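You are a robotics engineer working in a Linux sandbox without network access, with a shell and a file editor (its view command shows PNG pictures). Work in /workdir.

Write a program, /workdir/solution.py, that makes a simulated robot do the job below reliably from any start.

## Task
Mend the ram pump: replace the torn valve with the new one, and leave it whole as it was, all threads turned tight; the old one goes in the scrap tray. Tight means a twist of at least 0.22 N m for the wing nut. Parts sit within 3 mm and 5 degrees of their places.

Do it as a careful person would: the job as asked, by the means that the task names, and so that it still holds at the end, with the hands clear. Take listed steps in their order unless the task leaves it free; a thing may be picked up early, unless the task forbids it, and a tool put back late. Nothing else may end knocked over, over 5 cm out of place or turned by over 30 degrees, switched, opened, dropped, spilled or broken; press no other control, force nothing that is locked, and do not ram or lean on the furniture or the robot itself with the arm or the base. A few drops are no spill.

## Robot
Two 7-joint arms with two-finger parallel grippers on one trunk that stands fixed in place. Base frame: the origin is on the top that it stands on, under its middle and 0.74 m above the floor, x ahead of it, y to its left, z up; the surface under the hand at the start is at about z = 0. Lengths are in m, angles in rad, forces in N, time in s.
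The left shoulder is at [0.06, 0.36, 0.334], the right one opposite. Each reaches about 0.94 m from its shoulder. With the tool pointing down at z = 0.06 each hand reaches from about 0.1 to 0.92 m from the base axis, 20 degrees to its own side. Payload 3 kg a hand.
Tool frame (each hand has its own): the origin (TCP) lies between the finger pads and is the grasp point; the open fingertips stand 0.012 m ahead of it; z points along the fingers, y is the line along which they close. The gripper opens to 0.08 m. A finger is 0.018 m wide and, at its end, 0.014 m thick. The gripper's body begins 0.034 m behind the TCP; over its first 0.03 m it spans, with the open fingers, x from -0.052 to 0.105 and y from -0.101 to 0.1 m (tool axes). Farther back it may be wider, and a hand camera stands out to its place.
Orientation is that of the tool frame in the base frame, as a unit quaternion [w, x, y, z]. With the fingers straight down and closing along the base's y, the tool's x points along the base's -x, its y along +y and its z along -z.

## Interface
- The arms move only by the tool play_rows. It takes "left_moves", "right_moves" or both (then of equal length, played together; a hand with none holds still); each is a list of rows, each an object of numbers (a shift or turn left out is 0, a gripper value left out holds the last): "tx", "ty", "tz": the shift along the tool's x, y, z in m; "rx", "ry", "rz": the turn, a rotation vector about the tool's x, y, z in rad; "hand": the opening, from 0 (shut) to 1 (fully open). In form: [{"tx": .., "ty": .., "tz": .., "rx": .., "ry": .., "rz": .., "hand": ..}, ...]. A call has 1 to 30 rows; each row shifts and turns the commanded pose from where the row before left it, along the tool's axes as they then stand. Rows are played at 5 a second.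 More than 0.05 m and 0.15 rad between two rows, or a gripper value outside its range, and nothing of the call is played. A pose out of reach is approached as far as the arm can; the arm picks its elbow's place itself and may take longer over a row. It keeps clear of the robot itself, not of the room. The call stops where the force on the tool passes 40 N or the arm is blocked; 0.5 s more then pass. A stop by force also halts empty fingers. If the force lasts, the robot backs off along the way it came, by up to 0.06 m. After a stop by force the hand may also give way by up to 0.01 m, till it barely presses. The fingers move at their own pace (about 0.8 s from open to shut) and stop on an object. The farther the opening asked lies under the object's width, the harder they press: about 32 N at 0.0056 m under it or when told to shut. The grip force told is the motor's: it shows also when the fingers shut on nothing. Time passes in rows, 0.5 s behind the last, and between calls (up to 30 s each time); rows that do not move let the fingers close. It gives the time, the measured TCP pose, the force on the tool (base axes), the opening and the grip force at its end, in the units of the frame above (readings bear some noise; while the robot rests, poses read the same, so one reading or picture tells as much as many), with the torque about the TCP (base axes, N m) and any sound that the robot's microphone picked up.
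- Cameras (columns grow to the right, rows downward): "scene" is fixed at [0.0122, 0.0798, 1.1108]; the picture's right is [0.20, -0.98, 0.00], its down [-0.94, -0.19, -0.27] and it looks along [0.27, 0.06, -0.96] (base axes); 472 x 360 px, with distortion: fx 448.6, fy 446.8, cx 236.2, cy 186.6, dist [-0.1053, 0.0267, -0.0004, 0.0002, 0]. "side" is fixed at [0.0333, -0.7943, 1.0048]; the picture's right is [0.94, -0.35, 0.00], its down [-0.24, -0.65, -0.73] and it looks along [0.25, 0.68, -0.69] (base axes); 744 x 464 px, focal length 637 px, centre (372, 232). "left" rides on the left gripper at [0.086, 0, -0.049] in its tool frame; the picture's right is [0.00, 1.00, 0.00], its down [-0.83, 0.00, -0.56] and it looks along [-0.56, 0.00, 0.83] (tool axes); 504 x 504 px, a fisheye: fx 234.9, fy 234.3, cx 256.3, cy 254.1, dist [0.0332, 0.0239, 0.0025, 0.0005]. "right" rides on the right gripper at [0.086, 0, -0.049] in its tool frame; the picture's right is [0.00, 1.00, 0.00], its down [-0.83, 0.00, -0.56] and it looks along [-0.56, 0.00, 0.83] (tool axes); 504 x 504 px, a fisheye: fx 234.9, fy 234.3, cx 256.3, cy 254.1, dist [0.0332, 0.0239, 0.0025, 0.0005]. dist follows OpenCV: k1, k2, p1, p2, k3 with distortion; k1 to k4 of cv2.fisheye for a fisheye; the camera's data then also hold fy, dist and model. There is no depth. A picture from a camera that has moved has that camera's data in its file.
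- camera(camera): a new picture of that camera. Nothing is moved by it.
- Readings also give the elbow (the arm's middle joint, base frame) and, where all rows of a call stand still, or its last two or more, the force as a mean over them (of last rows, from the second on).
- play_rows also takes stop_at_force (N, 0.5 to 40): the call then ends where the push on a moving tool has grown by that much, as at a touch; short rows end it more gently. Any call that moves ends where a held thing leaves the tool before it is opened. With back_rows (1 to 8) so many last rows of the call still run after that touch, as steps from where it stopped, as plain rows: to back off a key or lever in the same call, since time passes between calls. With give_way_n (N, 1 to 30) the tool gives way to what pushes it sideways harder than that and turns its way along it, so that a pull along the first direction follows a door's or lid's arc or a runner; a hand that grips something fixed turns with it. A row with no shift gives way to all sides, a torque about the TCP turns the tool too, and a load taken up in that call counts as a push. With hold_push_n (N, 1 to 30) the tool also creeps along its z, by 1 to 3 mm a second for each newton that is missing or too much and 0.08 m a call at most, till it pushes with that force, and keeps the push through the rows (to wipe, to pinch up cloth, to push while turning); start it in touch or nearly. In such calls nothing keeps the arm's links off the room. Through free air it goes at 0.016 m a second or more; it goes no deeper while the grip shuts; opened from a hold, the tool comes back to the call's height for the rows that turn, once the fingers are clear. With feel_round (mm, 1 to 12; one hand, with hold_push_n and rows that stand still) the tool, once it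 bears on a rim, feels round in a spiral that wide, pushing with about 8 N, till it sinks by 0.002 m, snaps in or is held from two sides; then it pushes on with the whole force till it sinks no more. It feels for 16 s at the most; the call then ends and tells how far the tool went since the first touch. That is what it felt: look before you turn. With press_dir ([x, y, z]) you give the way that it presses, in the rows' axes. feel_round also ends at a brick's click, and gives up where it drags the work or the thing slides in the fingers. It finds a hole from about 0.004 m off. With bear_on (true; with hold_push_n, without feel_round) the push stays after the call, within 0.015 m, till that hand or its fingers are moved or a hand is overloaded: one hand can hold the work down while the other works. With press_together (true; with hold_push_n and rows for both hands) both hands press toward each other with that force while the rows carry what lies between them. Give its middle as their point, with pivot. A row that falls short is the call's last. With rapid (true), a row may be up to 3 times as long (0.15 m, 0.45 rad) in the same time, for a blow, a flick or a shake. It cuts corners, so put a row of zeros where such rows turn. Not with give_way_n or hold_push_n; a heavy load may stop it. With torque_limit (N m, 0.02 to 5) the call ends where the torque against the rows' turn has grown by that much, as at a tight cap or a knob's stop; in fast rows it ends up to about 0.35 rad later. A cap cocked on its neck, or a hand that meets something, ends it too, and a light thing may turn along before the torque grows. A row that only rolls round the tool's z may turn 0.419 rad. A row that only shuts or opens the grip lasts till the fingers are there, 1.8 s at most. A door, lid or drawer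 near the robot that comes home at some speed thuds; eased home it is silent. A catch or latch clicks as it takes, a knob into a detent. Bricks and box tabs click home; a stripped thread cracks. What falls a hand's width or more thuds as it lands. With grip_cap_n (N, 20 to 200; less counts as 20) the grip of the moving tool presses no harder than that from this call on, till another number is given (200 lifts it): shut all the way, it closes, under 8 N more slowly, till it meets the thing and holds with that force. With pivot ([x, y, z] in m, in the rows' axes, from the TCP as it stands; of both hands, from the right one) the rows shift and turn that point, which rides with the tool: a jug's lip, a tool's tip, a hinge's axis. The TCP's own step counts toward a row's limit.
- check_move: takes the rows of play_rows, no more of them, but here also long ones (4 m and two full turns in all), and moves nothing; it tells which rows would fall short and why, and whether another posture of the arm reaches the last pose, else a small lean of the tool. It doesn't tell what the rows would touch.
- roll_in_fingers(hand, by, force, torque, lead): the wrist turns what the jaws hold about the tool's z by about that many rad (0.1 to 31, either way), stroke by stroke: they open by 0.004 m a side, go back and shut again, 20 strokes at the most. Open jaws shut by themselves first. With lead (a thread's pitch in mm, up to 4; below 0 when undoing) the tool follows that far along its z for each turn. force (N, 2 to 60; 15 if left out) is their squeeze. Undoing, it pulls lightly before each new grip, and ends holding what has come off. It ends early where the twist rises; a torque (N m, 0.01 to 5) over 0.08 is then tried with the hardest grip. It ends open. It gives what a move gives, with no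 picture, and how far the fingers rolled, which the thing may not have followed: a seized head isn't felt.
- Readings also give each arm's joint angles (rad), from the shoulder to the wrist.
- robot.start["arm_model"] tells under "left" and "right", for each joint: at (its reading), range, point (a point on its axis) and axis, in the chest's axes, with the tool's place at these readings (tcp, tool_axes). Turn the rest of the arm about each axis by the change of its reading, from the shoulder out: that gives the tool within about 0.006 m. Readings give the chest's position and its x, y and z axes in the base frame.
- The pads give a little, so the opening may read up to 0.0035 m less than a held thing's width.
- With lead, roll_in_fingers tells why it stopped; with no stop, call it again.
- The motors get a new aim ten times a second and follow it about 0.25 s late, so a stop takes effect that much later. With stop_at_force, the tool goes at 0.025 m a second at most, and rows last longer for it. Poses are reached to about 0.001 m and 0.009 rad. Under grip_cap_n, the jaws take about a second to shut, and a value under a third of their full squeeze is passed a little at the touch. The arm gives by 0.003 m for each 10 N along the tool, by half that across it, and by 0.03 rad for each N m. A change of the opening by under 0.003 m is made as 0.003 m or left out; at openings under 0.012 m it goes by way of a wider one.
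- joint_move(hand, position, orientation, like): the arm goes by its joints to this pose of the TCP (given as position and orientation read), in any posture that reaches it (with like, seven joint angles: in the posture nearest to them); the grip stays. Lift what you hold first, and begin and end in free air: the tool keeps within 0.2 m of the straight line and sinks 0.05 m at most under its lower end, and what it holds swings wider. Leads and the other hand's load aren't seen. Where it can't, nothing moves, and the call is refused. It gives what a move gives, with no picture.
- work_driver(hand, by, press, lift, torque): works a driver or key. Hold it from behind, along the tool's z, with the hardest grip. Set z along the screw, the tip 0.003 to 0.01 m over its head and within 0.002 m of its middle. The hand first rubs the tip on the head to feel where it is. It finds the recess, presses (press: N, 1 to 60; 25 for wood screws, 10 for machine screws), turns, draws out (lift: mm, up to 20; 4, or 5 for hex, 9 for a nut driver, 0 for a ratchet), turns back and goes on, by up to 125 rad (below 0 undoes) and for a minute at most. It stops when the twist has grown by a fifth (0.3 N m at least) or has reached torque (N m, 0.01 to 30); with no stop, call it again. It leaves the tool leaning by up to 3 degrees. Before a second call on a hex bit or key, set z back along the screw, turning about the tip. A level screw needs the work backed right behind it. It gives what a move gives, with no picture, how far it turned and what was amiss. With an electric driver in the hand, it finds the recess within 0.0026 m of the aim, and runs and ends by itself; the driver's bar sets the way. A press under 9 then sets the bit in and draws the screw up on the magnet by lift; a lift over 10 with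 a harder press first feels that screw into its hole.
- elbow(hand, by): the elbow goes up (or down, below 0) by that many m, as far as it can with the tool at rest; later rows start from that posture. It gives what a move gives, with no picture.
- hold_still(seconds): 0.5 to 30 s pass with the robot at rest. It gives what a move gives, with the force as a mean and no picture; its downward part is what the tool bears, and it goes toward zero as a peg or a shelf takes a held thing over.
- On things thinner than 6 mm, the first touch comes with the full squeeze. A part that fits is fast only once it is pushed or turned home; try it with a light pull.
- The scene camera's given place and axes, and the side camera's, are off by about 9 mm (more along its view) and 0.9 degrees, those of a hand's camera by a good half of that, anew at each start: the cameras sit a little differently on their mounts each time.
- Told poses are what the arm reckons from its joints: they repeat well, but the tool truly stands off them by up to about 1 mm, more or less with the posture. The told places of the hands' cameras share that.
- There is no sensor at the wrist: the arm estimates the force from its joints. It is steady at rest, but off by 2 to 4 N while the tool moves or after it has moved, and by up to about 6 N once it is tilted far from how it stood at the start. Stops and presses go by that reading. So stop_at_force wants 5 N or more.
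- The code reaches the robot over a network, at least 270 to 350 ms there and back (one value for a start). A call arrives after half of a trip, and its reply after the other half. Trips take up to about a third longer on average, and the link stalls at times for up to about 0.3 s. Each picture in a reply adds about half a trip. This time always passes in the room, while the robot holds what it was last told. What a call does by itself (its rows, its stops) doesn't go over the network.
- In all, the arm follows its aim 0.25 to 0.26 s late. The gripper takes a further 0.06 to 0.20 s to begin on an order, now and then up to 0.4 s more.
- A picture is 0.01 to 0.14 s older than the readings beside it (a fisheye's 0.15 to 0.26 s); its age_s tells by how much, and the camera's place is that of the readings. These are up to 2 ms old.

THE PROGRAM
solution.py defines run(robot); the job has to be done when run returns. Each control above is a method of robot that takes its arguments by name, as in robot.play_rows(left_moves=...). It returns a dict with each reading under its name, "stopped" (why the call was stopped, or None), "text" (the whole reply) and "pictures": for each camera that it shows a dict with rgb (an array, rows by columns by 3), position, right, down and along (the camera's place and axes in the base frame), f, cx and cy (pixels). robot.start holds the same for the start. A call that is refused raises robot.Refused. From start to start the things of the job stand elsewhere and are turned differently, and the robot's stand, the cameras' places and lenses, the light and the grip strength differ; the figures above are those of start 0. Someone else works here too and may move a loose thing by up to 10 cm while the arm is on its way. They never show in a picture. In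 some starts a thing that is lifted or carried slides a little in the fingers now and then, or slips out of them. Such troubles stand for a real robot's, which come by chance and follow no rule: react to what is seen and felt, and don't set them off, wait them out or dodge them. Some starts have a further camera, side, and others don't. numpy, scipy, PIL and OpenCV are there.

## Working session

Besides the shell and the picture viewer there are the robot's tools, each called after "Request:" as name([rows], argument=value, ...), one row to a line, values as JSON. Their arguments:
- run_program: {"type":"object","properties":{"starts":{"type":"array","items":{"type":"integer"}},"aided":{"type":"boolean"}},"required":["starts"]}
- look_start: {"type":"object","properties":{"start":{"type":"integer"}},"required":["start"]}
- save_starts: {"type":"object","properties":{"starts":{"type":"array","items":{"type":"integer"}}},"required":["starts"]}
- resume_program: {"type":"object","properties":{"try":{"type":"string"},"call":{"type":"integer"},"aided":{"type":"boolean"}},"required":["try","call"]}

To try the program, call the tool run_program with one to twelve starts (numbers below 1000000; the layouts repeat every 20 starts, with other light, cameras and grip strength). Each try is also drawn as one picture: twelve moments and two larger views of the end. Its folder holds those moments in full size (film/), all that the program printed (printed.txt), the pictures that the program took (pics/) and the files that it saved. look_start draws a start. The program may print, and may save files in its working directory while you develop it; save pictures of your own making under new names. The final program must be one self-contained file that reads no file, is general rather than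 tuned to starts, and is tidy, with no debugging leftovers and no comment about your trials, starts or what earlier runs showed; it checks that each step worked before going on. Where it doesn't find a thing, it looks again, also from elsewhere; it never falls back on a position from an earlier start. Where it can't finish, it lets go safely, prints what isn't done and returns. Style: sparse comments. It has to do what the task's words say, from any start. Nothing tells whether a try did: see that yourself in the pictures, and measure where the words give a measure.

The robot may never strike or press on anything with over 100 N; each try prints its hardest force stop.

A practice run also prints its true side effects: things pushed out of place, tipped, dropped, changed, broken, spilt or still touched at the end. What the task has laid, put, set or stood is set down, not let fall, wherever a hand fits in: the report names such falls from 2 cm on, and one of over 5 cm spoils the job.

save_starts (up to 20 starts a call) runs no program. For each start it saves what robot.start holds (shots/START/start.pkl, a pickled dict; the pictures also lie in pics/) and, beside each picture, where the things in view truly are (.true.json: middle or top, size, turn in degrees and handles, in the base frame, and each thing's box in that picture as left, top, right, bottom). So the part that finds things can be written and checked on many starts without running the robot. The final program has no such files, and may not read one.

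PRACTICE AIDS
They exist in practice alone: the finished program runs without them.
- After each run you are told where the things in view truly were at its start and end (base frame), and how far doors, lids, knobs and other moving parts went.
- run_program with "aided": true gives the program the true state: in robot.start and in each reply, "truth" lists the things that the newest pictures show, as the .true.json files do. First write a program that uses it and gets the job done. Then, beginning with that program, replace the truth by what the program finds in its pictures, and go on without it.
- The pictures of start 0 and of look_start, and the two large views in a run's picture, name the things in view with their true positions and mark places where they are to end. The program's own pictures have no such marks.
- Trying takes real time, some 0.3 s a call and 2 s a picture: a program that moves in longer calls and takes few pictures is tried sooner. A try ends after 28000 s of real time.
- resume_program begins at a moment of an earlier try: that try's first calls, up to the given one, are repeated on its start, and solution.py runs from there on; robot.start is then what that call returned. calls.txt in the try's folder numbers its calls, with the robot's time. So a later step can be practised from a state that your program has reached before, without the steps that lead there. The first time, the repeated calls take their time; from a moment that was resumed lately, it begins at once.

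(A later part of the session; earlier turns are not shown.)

View /workdir/m0.png

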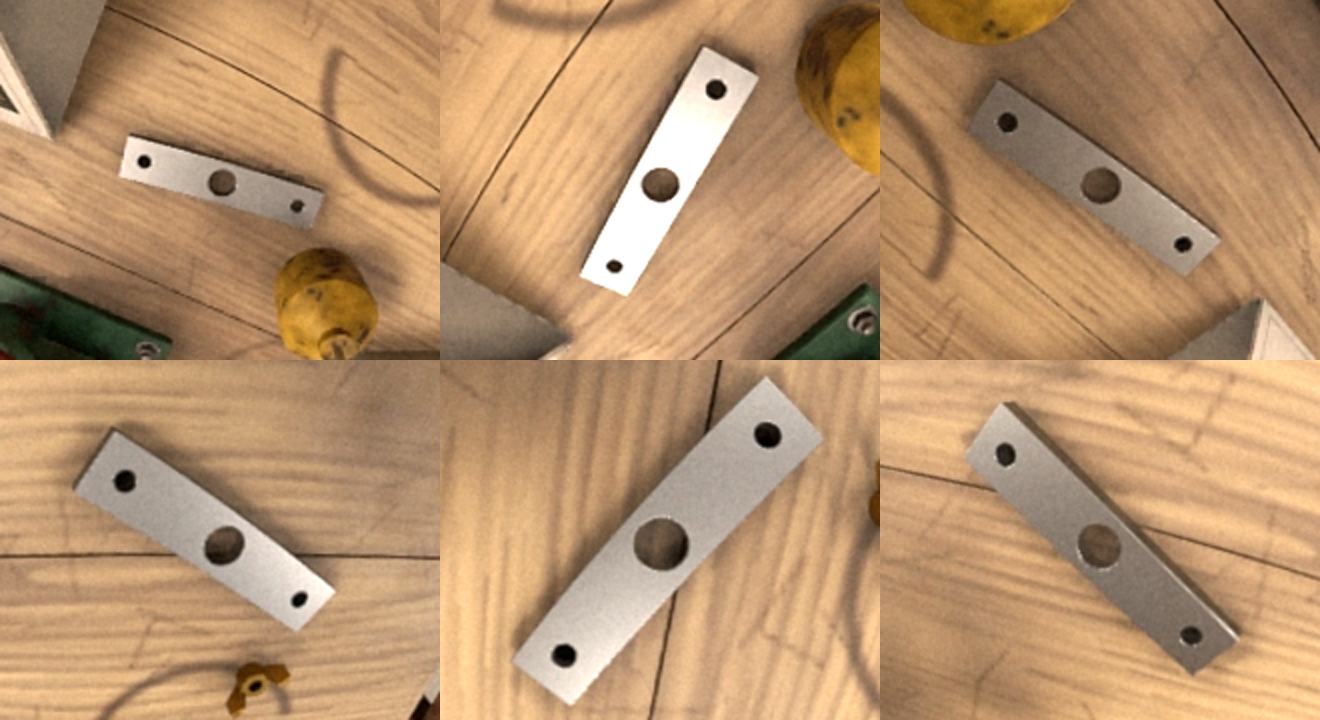

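```bash
cd /workdir && ./build.sh && cat cfg.json && wc -l src/*.py solution.py && cat build.sh && cat src/a_head.py src/b_shapes.py src/c_vision.py
```

```text
1677 solution.py
{"troubles":20,"last":120}
    86 src/a_head.py
   116 src/b_shapes.py
   201 src/c_vision.py
   154 src/d_arm.py
    86 src/e_bench.py
    54 src/f_parts.py
   309 src/g_bench.py
   548 src/h_job.py
   123 src/z_dev.py
  1677 solution.py
  3354 total
#!/bin/sh
cd /workdir
cat src/[a-y]_*.py > solution.py
[ "$1" = final ] || cat src/z_dev.py >> solution.py
python3 -c "import solution" && rm -f log.txt rec.bin; wc -l solution.py
"""Mends the ram pump: nuts, yoke and dome off, valve changed, everything back on and tight."""
import contextlib
import itertools
from collections import namedtuple

import cv2
import numpy as np
from numpy.linalg import inv, norm
from scipy import ndimage
from scipy.sparse import csr_matrix
from scipy.sparse.csgraph import dijkstra
from scipy.spatial import ConvexHull, cKDTree
from scipy.spatial.transform import Rotation

MM = 0.001
DEG = np.pi / 180
UP = np.array([0.0, 0.0, 1.0])


class Trouble(Exception):
    """A step did not work out."""


class Stuck(Exception):
    """The job cannot be finished."""


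# ---------------------------------------------------------------- geometry

def frame(p=(0, 0, 0), turn=(0, 0, 0)):
    T = np.eye(4)
    turn = np.array(turn, float)
    T[:3, :3] = cv2.Rodrigues(turn)[0] if turn.ndim == 1 else turn
    T[:3, 3] = p
    return T


def spin(angle):
    return frame(turn=(0, 0, angle))


def shifted(T, by):
    return frame(by) @ T


def apply(T, P):
    return np.asarray(P, float) @ T[:3, :3].T + T[:3, 3]


def rotvec(R):
    return Rotation.from_matrix(R[:3, :3]).as_rotvec()


def wrap(angle, period=2 * np.pi):
    return (angle + period / 2) % period - period / 2


def swing(a, b):
    """The least turn from direction a to direction b."""
    axis = np.cross(a, b)
    return axis / max(norm(axis), 1e-9) * np.arctan2(norm(axis), a @ b)


def heading(T):
    return np.arctan2(T[1, 0], T[0, 0])


def tilt(T):
    return np.arccos(np.clip(T[2, 2], -1, 1))


def apart(a, b):
    return norm((np.asarray(a) - b)[..., :2], axis=-1)


def foot(points):
    return np.r_[(points[:, :2].min(0) + points[:, :2].max(0)) / 2, points[:, 2].min()]


DOWN = frame(turn=(0, np.pi, 0))


def tool_at(p, yaw, lean=0.0):
    """Fingers down; a positive lean about the closing line raises the camera's side."""
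    return frame(p, (0, 0, yaw)) @ DOWN @ frame(turn=(0, lean, 0))


# ---------------------------------------------------------------- shapes (in mm, origin under the middle)

def ring(r, z, x=0.0, n=24):
    a = np.arange(n) * 2 * np.pi / n
    return np.c_[x + r * np.cos(a), r * np.sin(a), np.full(n, z)]


def lathe(*profile, x=0.0):
    return np.vstack([ring(r * 1.005, z, x) for r, z in profile])


def box(xs, ys, zs):
    return np.array(list(itertools.product(xs, ys, zs)), float)


class Shape:
    """Convex solids, and further lines given as (points, outward normal)."""

    def __init__(self, solids, lines=(), step=1.0):
        self.solids, self.lines = solids, list(lines)
        self.planes, edges = [], []
        for corners in solids:
            hull = ConvexHull(corners)
            self.planes.append(np.unique(hull.equations.round(6), axis=0) * [1, 1, 1, MM])
            normals = hull.equations[:, :3]
            for i, face in enumerate(hull.simplices):
                for k, j in enumerate(hull.neighbors[i]):
                    if j > i and normals[i] @ normals[j] < 0.99999:
                        edges.append((*corners[np.delete(face, k)], normals[i], normals[j], normals[i] @ normals[j] < 0.8))
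        for points, normal in lines:
            points = np.array(points, float)
            edges += [(a, b, normal, normal, True) for a, b in zip(points, points[1:])]
        rows = []
        for a, b, left, right, sharp in edges:
            length = norm(b - a)
            n = max(1, round(length / step))
            rows += [np.r_[(a + t * (b - a)) * MM, (b - a) / length, left, right, sharp, length * MM / n]
                     for t in (np.arange(n) + 0.5) / n]
        self.rows = np.array(rows)
        self.points = self.rows[:, :3]

    def hides(self, P, eye):
        hidden = np.zeros(len(P), bool)
        for planes in self.planes:
            a = P @ planes[:, :3].T + planes[:, 3] + 0.2 * MM
            b = planes[:, :3] @ eye + planes[:, 3] + 0.2 * MM
            t = a / (a - b + 1e-12)
            enter = np.where((a > 0) & (b <= 0), t, 0).max(1)
            leave = np.where((a <= 0) & (b > 0), t, 1).min(1)
            hidden |= (enter < leave) & ~((a > 0) & (b > 0)).any(1)
        return hidden

    def edges(self, eye):
        """Points, directions and lengths of the edges that show from the eye."""
        rows = self.rows
        left, right = (((eye - self.points) * rows[:, k:k + 3]).sum(1) > 0 for k in (6, 9))
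        rows = rows[(left != right) | (left & (rows[:, 12] > 0))]
        rows = rows[~self.hides(rows[:, :3], eye)]
        return rows[:, :3], rows[:, 3:6], rows[:, 13]


def hole(r, z, x=0.0, side=1):
    points = ring(r, z, x)
    return np.vstack([points, points[:1]]), side * UP


def raised(shape, z):
    return ([corners + z * UP for corners in shape.solids],
            [(points + z * UP, normal) for points, normal in shape.lines])


STUD_X, SEAT_Z, YOKE_Z, NUT_Z, STUD_TOP = 55, 70, 182, 192, 202.5
WING = ((6, 1), (19.7, 10.5), (19.7, 21), (12.3, 21), (6, 8.7))
NUT = Shape([lathe((8.3, 0), (8.2, 11))]
            + [np.array([(s * r, y, z) for r, z in WING for y in (-1.5, 1.5)]) for s in (1, -1)],
            [hole(3.8, 11), hole(3.8, 0, side=-1)], 0.7)
VALVE = Shape([lathe((18, 0), (18, 3.9)), lathe((7.6, 3.9), (7.6, 21.8))],
              [hole(3.2, 21.8), hole(3.2, 0, side=-1)], 0.8)
YOKE = Shape([box((-70, 70), (-15, 15), (0, 10))],
             [hole(r, z, x, side) for r, x in ((4.75, -STUD_X), (9.6, 0), (4.75, STUD_X))
              for z, side in ((10, 1), (0, -1))], 1.2)
DOME = Shape([lathe((35.3, 0), (35.3, 5.3)),
              lathe((28.8, 5.3), (28.8, 92.6), (26.2, 102), (19.5, 108), (12.7, 112)),
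              lathe((8.8, 112), (8.8, 122), (7, 124))], step=1.5)
PUMP = Shape(raised(YOKE, YOKE_Z)[0] + raised(DOME, SEAT_Z)[0]
             + [lathe((8.3, NUT_Z), (8.2, NUT_Z + 11), x=x) for x in (-STUD_X, STUD_X)],
             raised(YOKE, YOKE_Z)[1], 1.5)
PLATE = box((-120, 130), (-55, 55), (0, 10))
CASTING = Shape([lathe((r, a), (r, b))[:, ::-1] + 30 * UP for r, a, b in ((18, -130, 102), (21, -142, -130), (14, -163, -142))]
                + [lathe((40, 58.5), (40, SEAT_Z)), box((-67, 67), (-12, 12), (58, SEAT_Z)), lathe((3, SEAT_Z), (3, 94.5)),
                   lathe((22, 30), (22, 80), x=102), lathe((14, 88), (14, 107), x=102),
                   lathe((6, -70), (6, -30))[:, [0, 2, 1]] + 45 * UP]
                + [lathe((4, SEAT_Z), (4, STUD_TOP), x=x) for x in (-STUD_X, STUD_X)]
                + [lathe((7, 10), (7, 24), x=x) + [0, y, 0] for x in (-104, 114) for y in (-39, 39)], step=3)
RIM = [(x + 8 * np.cos(a), y + 8 * np.sin(a)) for k, (x, y) in enumerate(((56, 41), (-56, 41), (-56, -41), (56, -41)))
       for a in (k + np.linspace(0, 1, 4)) * np.pi / 2]
TRAY = Shape([], [([(x, y, 28) for x, y in RIM + RIM[:1]], UP)], 3)


def finger_solids(width):
    a = width / MM / 2 - 0.3
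    solids = []
    for s in (1, -1):
        solids += [box((-9.5, 9.5), (s * a, s * (a + 14.5)), (-6.5, 11.5)),
                   np.vstack([box((-9.5, 9.5), (s * (a + 8), s * (a + 14.5)), [-6]),
                              box((-11, 11), (s * (a + 16), s * (a + 27)), [-30])])]
    return Shape(solids, step=6)


def finger_lines(width):
    a = width / MM / 2
    lines = (((9, 3, 9.3), (9, 11, 9.3)), ((9, 9.5, 8), (9, 9.6, -4)),
             ((7, 8.5, -6), (-7, 8.5, -6)), ((-8.2, 2, -6), (-8.2, 7, -6)))
    return Shape([], [([(x, s * (a + y), z) for x, y, z in line], -UP) for line in lines for s in (1, -1)], 0.8)


# ---------------------------------------------------------------- vision

MOUNT = frame((0.0861, 0, -0.0489), np.array([[0, 1, 0], [-0.8271, 0, -0.562], [-0.562, 0, 0.8271]]).T)


def sample(image, uv, how=cv2.INTER_LINEAR):
    flat = uv.reshape(-1, 2).astype(np.float32)
    rows = -(-len(flat) // 1024)
    out = cv2.remap(image, np.resize(flat, (max(rows, 1), 1024, 2)), None, how)
    return out.reshape(-1, *image.shape[2:])[:len(flat)].reshape(*uv.shape[:-1], *image.shape[2:])


class View:
    """One picture of the hand's fisheye camera."""

    def __init__(self, picture, tool, width, mount):
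        self.focal = np.array([picture['f'], picture.get('fy', picture['f'])])
        self.centre = np.array([picture['cx'], picture['cy']])
        self.dist, self.tool = list(picture['dist'][:4]), tool
        self.mount, self.width, self.fingers = mount, width, finger_solids(width)
        rgb = cv2.GaussianBlur(picture['rgb'].astype(np.float32), (0, 0), 0.7)
        r, g, b = np.moveaxis(np.sqrt(rgb / 255 + 0.01), 2, 0)
        self.features = np.dstack([(r + g + b) / 3, 2.5 * (r - g), 2.5 * (b - (r + g) / 2)])
        v, u = np.indices(r.shape)
        self.inside = (np.hypot(u - self.centre[0], v - self.centre[1]) < 262) & (v < 400)
        self.open = self.inside & (v < 305)
        self.tints = self.classify(rgb + 4)
        self.grain = {}

    def classify(self, rgb):
        """Colour masks, judged against the colour of the table's wood."""
        a, b = np.log(rgb[..., 0] / rgb[..., 1]), np.log(rgb[..., 2] / rgb[..., 1])
        brown = self.open & (a > 0.08) & (a < 0.5) & (b < -0.1) & (b > -0.6)
        a0, b0 = (np.median(a[brown]), np.median(b[brown])) if brown.sum() > 500 else (0.23, -0.29)
        a, b = a - a0, b - b0
        pale = (b - a) / (a0 - b0)
        masks = dict(wood=(abs(a) < 0.14) & (pale < 0.22) & (b > -0.22),
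                     red=(a > 0.3) & (a + b > 0.15),
                     brass=(b < -0.3) & (a + b < -0.2) & (a > -0.2),
                     grey=(pale > 0.22) & (a > -0.38))
        return {name: (mask & self.inside).astype(np.float32) for name, mask in masks.items()}

    @property
    def camera(self):
        return self.tool @ self.mount

    def pixels(self, Q):
        r = np.maximum(np.hypot(Q[..., 0], Q[..., 1]), 1e-9)
        angle = np.minimum(np.arctan2(r, Q[..., 2]), 1.5)
        radius = angle * np.polyval(self.dist[::-1] + [1], angle * angle)
        return Q[..., :2] * (radius / r)[..., None] * self.focal + self.centre

    def project(self, P):
        return self.pixels(apply(inv(self.camera), P))

    def contour(self, shape, T, screens=None):
        """The shape's visible edges at pose T: points, pixels, normals and weights."""
        eye = self.camera[:3, 3]
        P, along, length = shape.edges(apply(inv(T), eye))
        placed = apply(T, P)
        uv = self.project(placed)
        keep = sample(self.inside.astype(np.float32), uv) > 0.99
        for screen, pose in [] if screens is None else [(self.fingers, self.tool), *screens]:
            keep &= ~screen.hides(apply(inv(pose), placed), apply(inv(pose), eye))
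        tangent = (self.project(apply(T, P + 1e-4 * along)) - uv) * 1e4
        scale = norm(tangent, axis=1) + 1e-9
        normal = tangent[:, ::-1] * [-1, 1] / scale[:, None]
        return P[keep], uv[keep], normal[keep], np.minimum(scale * length, 3)[keep]

    def support(self, uv, normal, blur):
        """How clearly an edge with this normal runs through each pixel, from -1 to 1."""
        if blur not in self.grain:
            gx, gy = (cv2.Sobel(self.features, cv2.CV_32F, *order, scale=0.25) for order in ((1, 0), (0, 1)))
            grain = np.dstack([(gx * gx - gy * gy).sum(2), (2 * gx * gy).sum(2)])
            grain /= (gx * gx + gy * gy).sum(2)[..., None] + 0.06 ** 2
            self.grain[blur] = cv2.GaussianBlur(grain, (0, 0), blur)
        nx, ny = normal.T
        return (sample(self.grain[blur], uv) * np.c_[nx * nx - ny * ny, 2 * nx * ny]).sum(-1)

    def snap(self, uv, normal, radius):
        """The nearest clear edge along each normal, and its weight."""
        s = np.arange(-2 * radius - 3, 2 * radius + 4) / 2
        profile = sample(self.features, uv[:, None] + normal[:, None] * s[:, None], cv2.INTER_CUBIC)
        slope, s = norm(profile[:, 4:] - profile[:, :-4], axis=2), s[3:-3]
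        before, peak, after = slope[:, :-2], slope[:, 1:-1], slope[:, 2:]
        score = ((peak >= before) & (peak > after)) * np.minimum(peak, 0.12) * np.exp(-(s / radius) ** 2)
        best = np.arange(len(uv)), score.argmax(1)
        before, peak, after, found = before[best], peak[best], after[best], score[best] > 0
        offset = s[best[1]] + found * 0.25 * (after - before) / np.maximum(2 * peak - before - after, 1e-6)
        return uv + normal * offset[:, None], found * np.clip((peak - 0.02) / 0.05, 0, 1)


def adjust(sights, spread, radii=(3, 2, 2, 1.5, 1.5)):
    """Least squares on edges. A sight is (view, shape, pose as a function of x, screens); x has this prior spread."""
    x = np.zeros(len(spread))
    for radius in radii:
        slopes, misses, weights = [], [], []
        for view, shape, pose, screens in sights:
            P, uv, normal, length = view.contour(shape, pose(x * spread), screens)
            edge, clear = view.snap(uv, normal, radius)
            moved = [view.project(apply(pose((x + 0.01 * e) * spread), P)) for e in np.eye(len(x))]
            slopes.append(np.array([((m - uv) * normal).sum(1) / 0.01 for m in moved]).T)
            misses.append(((uv - edge) * normal).sum(1))
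            weights.append(clear * length)
        J, miss, weight = (np.concatenate(k) for k in (slopes, misses, weights))
        step = np.zeros(len(x))
        for _ in range(6):
            Jw = J.T * 0.2 * weight / (1 + ((miss + J @ step) / (0.35 * radius)) ** 2)
            step = -np.linalg.solve(Jw @ J + np.eye(len(x)), Jw @ miss + x)
        x += step
    return x * spread


def refine(views, shape, T, spread, screens=(), about=None):
    """Fits a pose. The spread (mm along and degrees round the axes of the frame `about`) says how free it is."""
    about = frame(T[:3, 3]) if about is None else about
    rest = inv(about) @ T

    def pose(x):
        return about @ frame(x[:3], x[3:]) @ rest
    return pose(adjust([(view, shape, pose, screens) for view in views], np.array(spread) * np.repeat([MM, DEG], 3)))


def match(views, shape, T, screens=(), shifts=np.zeros((1, 3)), blur=0.5):
    """The mean edge support of the shape at pose T, for each shift of it."""
    total, count = np.zeros(len(shifts)), 10.0
    for view in views:
        P, _, normal, weight = view.contour(shape, T, screens)
        some = slice(None, None, 1 + len(P) * len(shifts) // 60000)
        total += view.support(view.project(apply(T, P[some]) + shifts[:, None]), normal[some], blur) @ weight[some]
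        count += weight[some].sum()
    return total / count


def grid(step, *reach):
    return box(*(np.arange(-(r // step), r // step + 1) * step for r in reach)) * MM


def search(views, shape, poses, shifts, refit, screens=(), blur=1.5, tries=4):
    """Tries each pose at each shift and refits the likeliest. Returns the best pose and its support."""
    scores = np.array([match(views, shape, T, screens, shifts, blur) for T in poses])
    found = []
    for _ in range(tries):
        i, k = np.unravel_index(scores.argmax(), scores.shape)
        T = refit(shifted(poses[i], shifts[k]))
        found.append((T, match(views, shape, T, screens)[0]))
        scores[i, norm(shifts - shifts[k], axis=1) < 3.1 * MM] = -1
    return max(found, key=lambda pair: pair[1])


def poll(views, votes, P, screens):
    """The mean vote of the views that have P in the open."""
    total = count = 0.0
    for view, vote in zip(views, votes):
        clear = view.open.astype(np.uint8)
        for shape, T in screens:
            for corners in shape.solids:
                cv2.fillConvexPoly(clear, cv2.convexHull(view.project(apply(T, corners * MM)).round().astype(np.int32)), 0)
        seen = sample(cv2.erode(clear, None).astype(np.float32), view.project(P))
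        total, count = total + seen * vote, count + seen
    return total / np.maximum(count, 1)


def share(views, tint, P, screens=()):
    return poll(views, (sample(view.tints[tint], view.project(P)) for view in views), P, screens)


def change(views, earlier, P, screens):
    def vote(view, old):
        gain = np.median(old.features[old.open, 0] / view.features[old.open, 0])
        now, uv = gain * sample(view.features, view.project(P)), old.project(P)
        low, high = (sample(bound(old.features, None), uv) for bound in (cv2.erode, cv2.dilate))
        return np.minimum(norm(now - np.clip(now, low, high), axis=-1) / 0.06, 1)
    return poll(views, map(vote, views, earlier), P, screens)


def find_fingers(views):
    """Shifts the camera's mount, which all views share, to where the fingers show."""
    layers = [(grid(1, 14, 14, 0) + z * MM * UP) @ MOUNT[:3, :3].T for z in range(-32, 33, 2)]
    score = [sum(match([v], finger_lines(v.width), v.tool, None, shifts @ v.tool[:3, :3].T, 1.0) for v in views)
             for shifts in layers]
    views[0].mount[:3, 3] -= np.vstack(layers)[np.argmax(score)]


def calibrate(views, pump=None):
    """Corrects the camera's mount by the fingers and, if given, the pump."""
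    mount = views[0].mount

    def seen(view, T):
        return lambda x: view.tool @ inv(frame(x[:3], x[3:6])) @ inv(view.tool) @ T(x)

    def body(x):
        return pump @ frame(x[6:9], x[9] * UP)
    sights = [(v, finger_lines(v.width), seen(v, lambda x, v=v: v.tool), None) for v in views]
    sights += [] if pump is None else [(v, PUMP, seen(v, body), ()) for v in views]
    turn = 0.01 * DEG if pump is None else DEG
    x = adjust(sights, np.array([3 * MM] * 3 + [turn] * 3 + [4 * MM] * 3 + [3 * DEG]), (5, 4, 3, 3, 2, 2, 1.5, 1.5))
    mount[:] = frame(x[:3], x[3:6]) @ mount
    return None if pump is None else body(x)
```

```bash
cd /workdir && cat src/d_arm.py src/e_bench.py src/f_parts.py
```

```text
# ---------------------------------------------------------------- the arm

FULL_OPENING = 0.08
NEUTRAL = dict(position=[0.38, -0.15, 0.46], orientation=[0, 0, 1, 0], like=[0.6, -0.4, 0, 2.1, 0, 1.4, 0.6])


class Arm:
    def __init__(self, robot, side):
        self.robot, self.side, self.state = robot, side, robot.start
        chest = frame(self.state['chest position'], np.array(self.state['chest axes']).T)
        self.shoulder = apply(chest, self.state['arm_model'][side]['point'][1])
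        self.mount = MOUNT.copy()
        self.levers, self.offsets = np.eye(3, 7, 3), []

    def read(self, name):
        return np.array(self.state[f'{self.side}_{name}'])

    @property
    def pose(self):
        offset = np.median(self.offsets[-9:], axis=0) if self.offsets else 0
        return frame(self.read('position') + offset, Rotation.from_quat(np.roll(self.read('orientation'), -1)).as_matrix())

    @property
    def width(self):
        return float(self.read('width'))

    def easy_yaw(self, p):
        """The yaw at which the last joint is in the middle of its range."""
        return np.arctan2(p[1] - self.shoulder[1], p[0] - self.shoulder[0]) + 45 * DEG

    def split(self, T):
        """A pose as position, lean and unwrapped yaw."""
        lean, middle = swing(-UP, T[:3, 2]), self.easy_yaw(T[:3, 3])
        return np.r_[T[:3, 3], lean, middle + wrap(heading(frame(turn=-lean) @ T @ DOWN) - middle)]

    @staticmethod
    def join(x):
        return frame(x[:3], x[3:6]) @ spin(x[6]) @ DOWN

    def path(self, start, goals, step=0.04, turn=0.14):
        poses = [start]
        for goal in goals:
            a, b = self.split(poses[-1]), self.split(goal)
            n = int(max(norm((b - a)[:3]) / step, (norm((b - a)[3:6]) + abs(b[6] - a[6])) / turn)) + 1
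            poses += map(self.join, np.linspace(a, b, n + 1)[1:])
        return poses

    @staticmethod
    def rows(poses):
        steps = [inv(a) @ b for a, b in zip(poses, poses[1:])]
        return [dict(zip(('tx', 'ty', 'tz', 'rx', 'ry', 'rz'), map(float, np.r_[d[:3, 3], rotvec(d)]))) for d in steps]

    def play(self, rows, **options):
        """Returns why the rows were stopped, or None."""
        for k in range(0, len(rows), 30):
            self.state = self.robot.play_rows(**{f'{self.side}_moves': rows[k:k + 30]}, **options)
            if self.state['stopped']:
                return self.state['stopped']
        return None

    def must(self, rows, **options):
        stopped = self.play(rows, **options)
        if stopped:
            raise Trouble(f'a move was stopped: {stopped}')

    def reaches(self, *goals):
        rows = self.rows(self.path(self.pose, goals[:-3:1 + len(goals) // 22] + goals[-3:], 0.4, 1))
        return f'{self.side} hand would fall short' not in self.robot.check_move(**{f'{self.side}_moves': rows[:30]})

    def miss(self, goal):
        error = inv(self.pose) @ goal
        return max(norm(error[:3, 3]), 0.05 * norm(rotvec(error)))

    def move(self, *goals, step=0.04, within=3 * MM):
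        poses = self.path(self.pose, goals, step)
        for stretch in (poses[k:k + 31] for k in range(0, len(poses) - 1, 30)):
            self.must(self.rows(stretch))
            if self.miss(stretch[-1]) > 0.015:
                raise Trouble('the arm fell short of its way')
        for _ in range(3):
            if self.miss(goals[-1]) < within:
                break
            self.must(self.rows(self.path(self.pose, goals[-1:], step)))
        if self.miss(goals[-1]) > 5 * MM:
            raise Trouble('a pose was not reached')

    def touch(self, goal, force=6, step=4 * MM):
        """Goes toward the goal until it meets something; tells whether it did."""
        return bool(self.play(self.rows(self.path(self.pose, [goal], step)), stop_at_force=force))

    def rise(self, height, step=0.01):
        self.move(shifted(self.pose, height * UP), step=step)

    def back_off(self, distance):
        self.move(self.pose @ frame((0, 0, -distance)), step=0.02)

    @property
    def wound_up(self):
        """The shoulder's first and third joints can drift against each other toward their ends."""
        first, _, third = self.read('joint angles')[:3]
        return abs(first) > 2.0 or abs(third) > 1.2

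    def go_neutral(self):
        with contextlib.suppress(self.robot.Refused):
            self.state = self.robot.joint_move(hand=self.side, **NEUTRAL)

    def grip(self, opening):
        rows = [dict(hand=float(min(opening / FULL_OPENING, 1)))]
        if self.play(rows):
            self.play(rows)

    def outline(self, T, opening):
        return apply(T, finger_points(opening)), apply(T, PALM), wrist_points(T, self.shoulder)

    def look(self):
        """The camera's told place is steadier than the hand's, so the hand's pose is reckoned from it."""
        self.must([{}])
        picture = self.robot.camera(camera=self.side)['pictures'][self.side]
        place, axes = np.array(picture['position']), np.array([picture[k] for k in ('right', 'down', 'along')]).T
        turn = Rotation.from_matrix(axes @ MOUNT[:3, :3].T).as_matrix()
        self.levers = np.vstack([self.levers, np.c_[turn, np.eye(3), place - self.read('position')]])
        lever = np.linalg.lstsq(self.levers[:, :6], self.levers[:, 6], rcond=None)[0][:3]
        tool = frame(place - turn @ lever, turn)
        self.offsets.append(tool[:3, 3] - self.read('position'))
        return View(picture, tool, self.width, self.mount)


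WRIST = 0.052
BALL = ((1, 0.35), (0.94, 0.56), (0.83, 0.8), (0.6, 1))  # radii and depths of discs that cover a ball
PALM = np.vstack([box(np.linspace(-22, 22, 6), np.linspace(-101, 101, 24), [-34]),
                  box((-32, 32), np.linspace(-101, 101, 24), (-55, -75, -100)),
                  box(np.linspace(30, 106, 10), np.linspace(-18, 18, 5), (-34, -75)),
                  box((-52, -42), np.linspace(-18, 18, 5), (-50, -70, -90))]
                 + [ring(48, z) for z in (-110, -135, -160, -190)]) * MM


def finger_points(opening):
    a = opening / MM / 2
    return np.vstack([box(xs, [s * (a + y) for s in (1, -1) for y in ys], zs) for xs, ys, zs in
                      (((-9, 0, 9), (0, 7, 14), (12, 3, -6)), ((-11, 0, 11), (10, 19, 27), [-20]))]) * MM


def wrist_points(T, shoulder):
    """The middles of balls that cover the wrist, for elbows that lie roughly over the line to the shoulder."""
    along = T[:3, 2]
    top = T[:3, 3] - 0.207 * along
    angles = np.arctan2(*(shoulder - top)[1::-1]) + np.array([-25, 0, 25]) * DEG
    forearm = np.c_[np.cos(angles), np.sin(angles), np.zeros(3)]
    out = forearm - np.outer(forearm @ along, along)
    out /= norm(out, axis=1, keepdims=True)
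    across = np.cross(along, out)
    return top + np.vstack([0.088 * out + s * across for s in np.linspace(-0.005, 0.073, 4)]
                           + [0.044 * out, 0.088 * out + 0.07 * (forearm + across + UP)])


# ---------------------------------------------------------------- maps of the bench

CELL = 0.003
CELLS = box(np.arange(280) * CELL, np.arange(-190, 200) * CELL, [0]).reshape(280, 390, 3)
NODES = CELLS[::5, ::5].reshape(-1, 3)
LINKS = cKDTree(NODES).query_pairs(12 * CELL, output_type='ndarray').T


def cell(P):
    index = np.clip(np.rint((P - CELLS[0, 0])[..., :2] / CELL), 0, np.array(CELLS.shape[:2]) - 1).astype(int)
    return index[..., 0], index[..., 1]


def distance(mask):
    return ndimage.distance_transform_edt(~mask) * CELL


def footprint(points):
    mask = np.zeros(CELLS.shape[:2], np.uint8)
    cv2.fillConvexPoly(mask, cv2.convexHull(np.stack(cell(points)[::-1], 1).astype(np.int32)), 1)
    return mask > 0


def relief(solids, T):
    return np.max([footprint(P) * P[:, 2].max() for P in (apply(T, corners * MM) for corners in solids)], axis=0)


def carve(views):
    """How high each cell may be filled: up to the first place through which some view shows bare wood."""
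    P = CELLS[::2, ::2, None] + np.arange(0.006, 0.28, 0.012)[:, None] * UP
    solid = np.ones(P.shape[:3], bool)
    for view in views:
        labels = ndimage.label(cv2.erode(view.tints['wood'], np.ones((7, 7))))[0]
        wide = (labels > 0) & (np.bincount(labels.ravel())[labels] > 1000)
        wood = cv2.dilate(wide.astype(np.float32), np.ones((5, 5)))
        solid[solid] = sample(wood * view.open, view.project(P[solid])) < 0.5
    heights = ndimage.grey_closing(ndimage.grey_opening(np.cumprod(solid, 2).sum(2) * 0.012, 3), 5)
    return np.kron(heights, np.ones((2, 2)))


def patches(votes, radius):
    """The middles of the patches of about this radius, the clearest first."""
    near, far = (ndimage.gaussian_filter(votes ** 2, k * radius / CELL) for k in (0.55, 1.3))
    score = near - far
    peaks = (score == ndimage.maximum_filter(score, int(2 * radius / CELL))) & (score > 0.02)
    return CELLS[peaks][np.argsort(-score[peaks])]


class Room:
    """The free space over a map of heights, for an arm with this shoulder."""

    def __init__(self, heights, shoulder):
        self.heights, self.tops = heights.astype(np.float32), {}
        self.wrists = NODES + (shoulder - NODES) * 0.088 / (apart(NODES, shoulder)[:, None] + MM)

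    def lack(self, P, margin):
        """How far the points must rise to be above everything within this margin of them."""
        n = 2 * round(margin / CELL) + 1
        if n not in self.tops:
            self.tops[n] = cv2.dilate(self.heights, cv2.getStructuringElement(cv2.MORPH_ELLIPSE, (n, n)))
        return (self.tops[n][cell(P)] - P[..., 2]).max()

    def hand_lack(self, outline, margin):
        fingers, palm, wrist = outline
        return max(self.lack(fingers, margin / 2), self.lack(palm, margin) + margin / 2,
                   *(self.lack(wrist, radius * (WRIST + margin)) + depth * (WRIST + margin) for radius, depth in BALL))

    def ways(self, start, avoid):
        """For each node the cost of a way from the start over places that the hand can get at, and the node before it."""
        low, middling, tall = (self.heights > height for height in (0.006, 0.05, 0.14))
        toll = 1 + 200 * (1 - distance(tall)[cell(NODES)] / 0.075).clip(0) ** 2
        for weight, mask, reach, P in ((15, low, 0.03, NODES), (20, middling, 0.05, NODES), (80, tall, 0.08, NODES),
                                       (100, tall, 0.06, self.wrists), (100, avoid, 0.01, NODES)):
            toll += weight * ndimage.gaussian_filter(1.0 * mask, reach / CELL)[cell(P)]
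        a, b = LINKS
        graph = csr_matrix((apart(NODES[a], NODES[b]) * (toll[a] + toll[b]) / 2, (a, b)), (len(NODES),) * 2)
        return dijkstra(graph, False, apart(NODES, start).argmin(), True)

    def way(self, start, goal, avoid):
        before, nodes = self.ways(goal, avoid)[1], [apart(NODES, start).argmin()]
        while before[nodes[-1]] >= 0:
            nodes.append(before[nodes[-1]])
        spots = NODES[nodes]
        return spots + np.linspace(start - spots[0], goal - spots[-1], len(spots))


# ---------------------------------------------------------------- the loose things

Grip = namedtuple('Grip', 'height span opening')
Option = namedtuple('Option', 'pose grip drawback stroke', defaults=[None])
LOST, HELD, ASTRAY, PARKED, PERCHED, SEATED = 'lost', 'held', 'astray', 'parked', 'perched', 'seated'


class Part:
    """In mm: patch, the height and radius of its tint; grips, standing and lying; slides, other places for the fingers;
    lead, how far it slides onto its place. In degrees: rests, the pitch and roll at which it may lie; topple, the tilt
    from which it still falls on its foot; across, the hand's yaw to it, None if it is round."""

    def __init__(self, name, shape, tint, patch, grips=(), slides=(), lead=0, rests=(), topple=180, across=None, soft=False):
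        self.name, self.shape, self.tint, self.across, self.soft = name, shape, tint, across, soft
        self.patch, self.lead, self.slides = np.array(patch) * MM, lead * MM, np.array([(0, 0, 0), *slides]) * MM
        self.rests, self.topple = np.array(rests) * DEG, topple * DEG
        self.grips = [Grip(*np.array(grip) * MM) for grip in grips]
        self.radius = norm(shape.points[:, :2], axis=1).max()
        self.small = self.radius < 0.03
        self.pose = self.home = self.grip = self.held = self.last_hold = self.last_place = None
        self.state, self.straight = LOST, False
        self.mishaps = self.misses = self.fittings = self.tries = 0

    @property
    def on_pump(self):
        return self.state in (PERCHED, SEATED)

    def points(self, T=None):
        return apply(self.pose if T is None else T, self.shape.points)

    def resting(self, p):
        """Every way in which it may stand or lie on the place p."""
        poses = []
        for pitch, roll in [(0, 0), *self.rests]:
            T = frame(turn=(0, pitch, 0)) @ spin(roll)
            T = shifted(T, -foot(self.points(T))) if pitch else T
            period = 360 if abs(np.sin(pitch)) > 0.01 else 1 if self.across is None else 180
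            poses += [frame(p, yaw * DEG * UP) @ T for yaw in range(0, period, 15 if self.small else 6)]
        return poses

    def lose(self, place=None):
        self.state, self.pose, self.held, self.last_place = LOST, None, None, place


def wing_nut():
    return Part('wing nut', NUT, 'brass', (10, 18), [(15, 39.4, 56)], lead=3, topple=35, across=90,
                rests=[(91, 90), (91, 72), (91, 108), (124, 90), (52, 37), (52, 143), (180, 0)])


def valve(name, tint, soft):
    return Part(name, VALVE, tint, (6, 24), [(19.5, 15.2, 36), (2, 36, 54)], lead=25, topple=55,
                rests=[(120, 0), (180, 0)], soft=soft)
```

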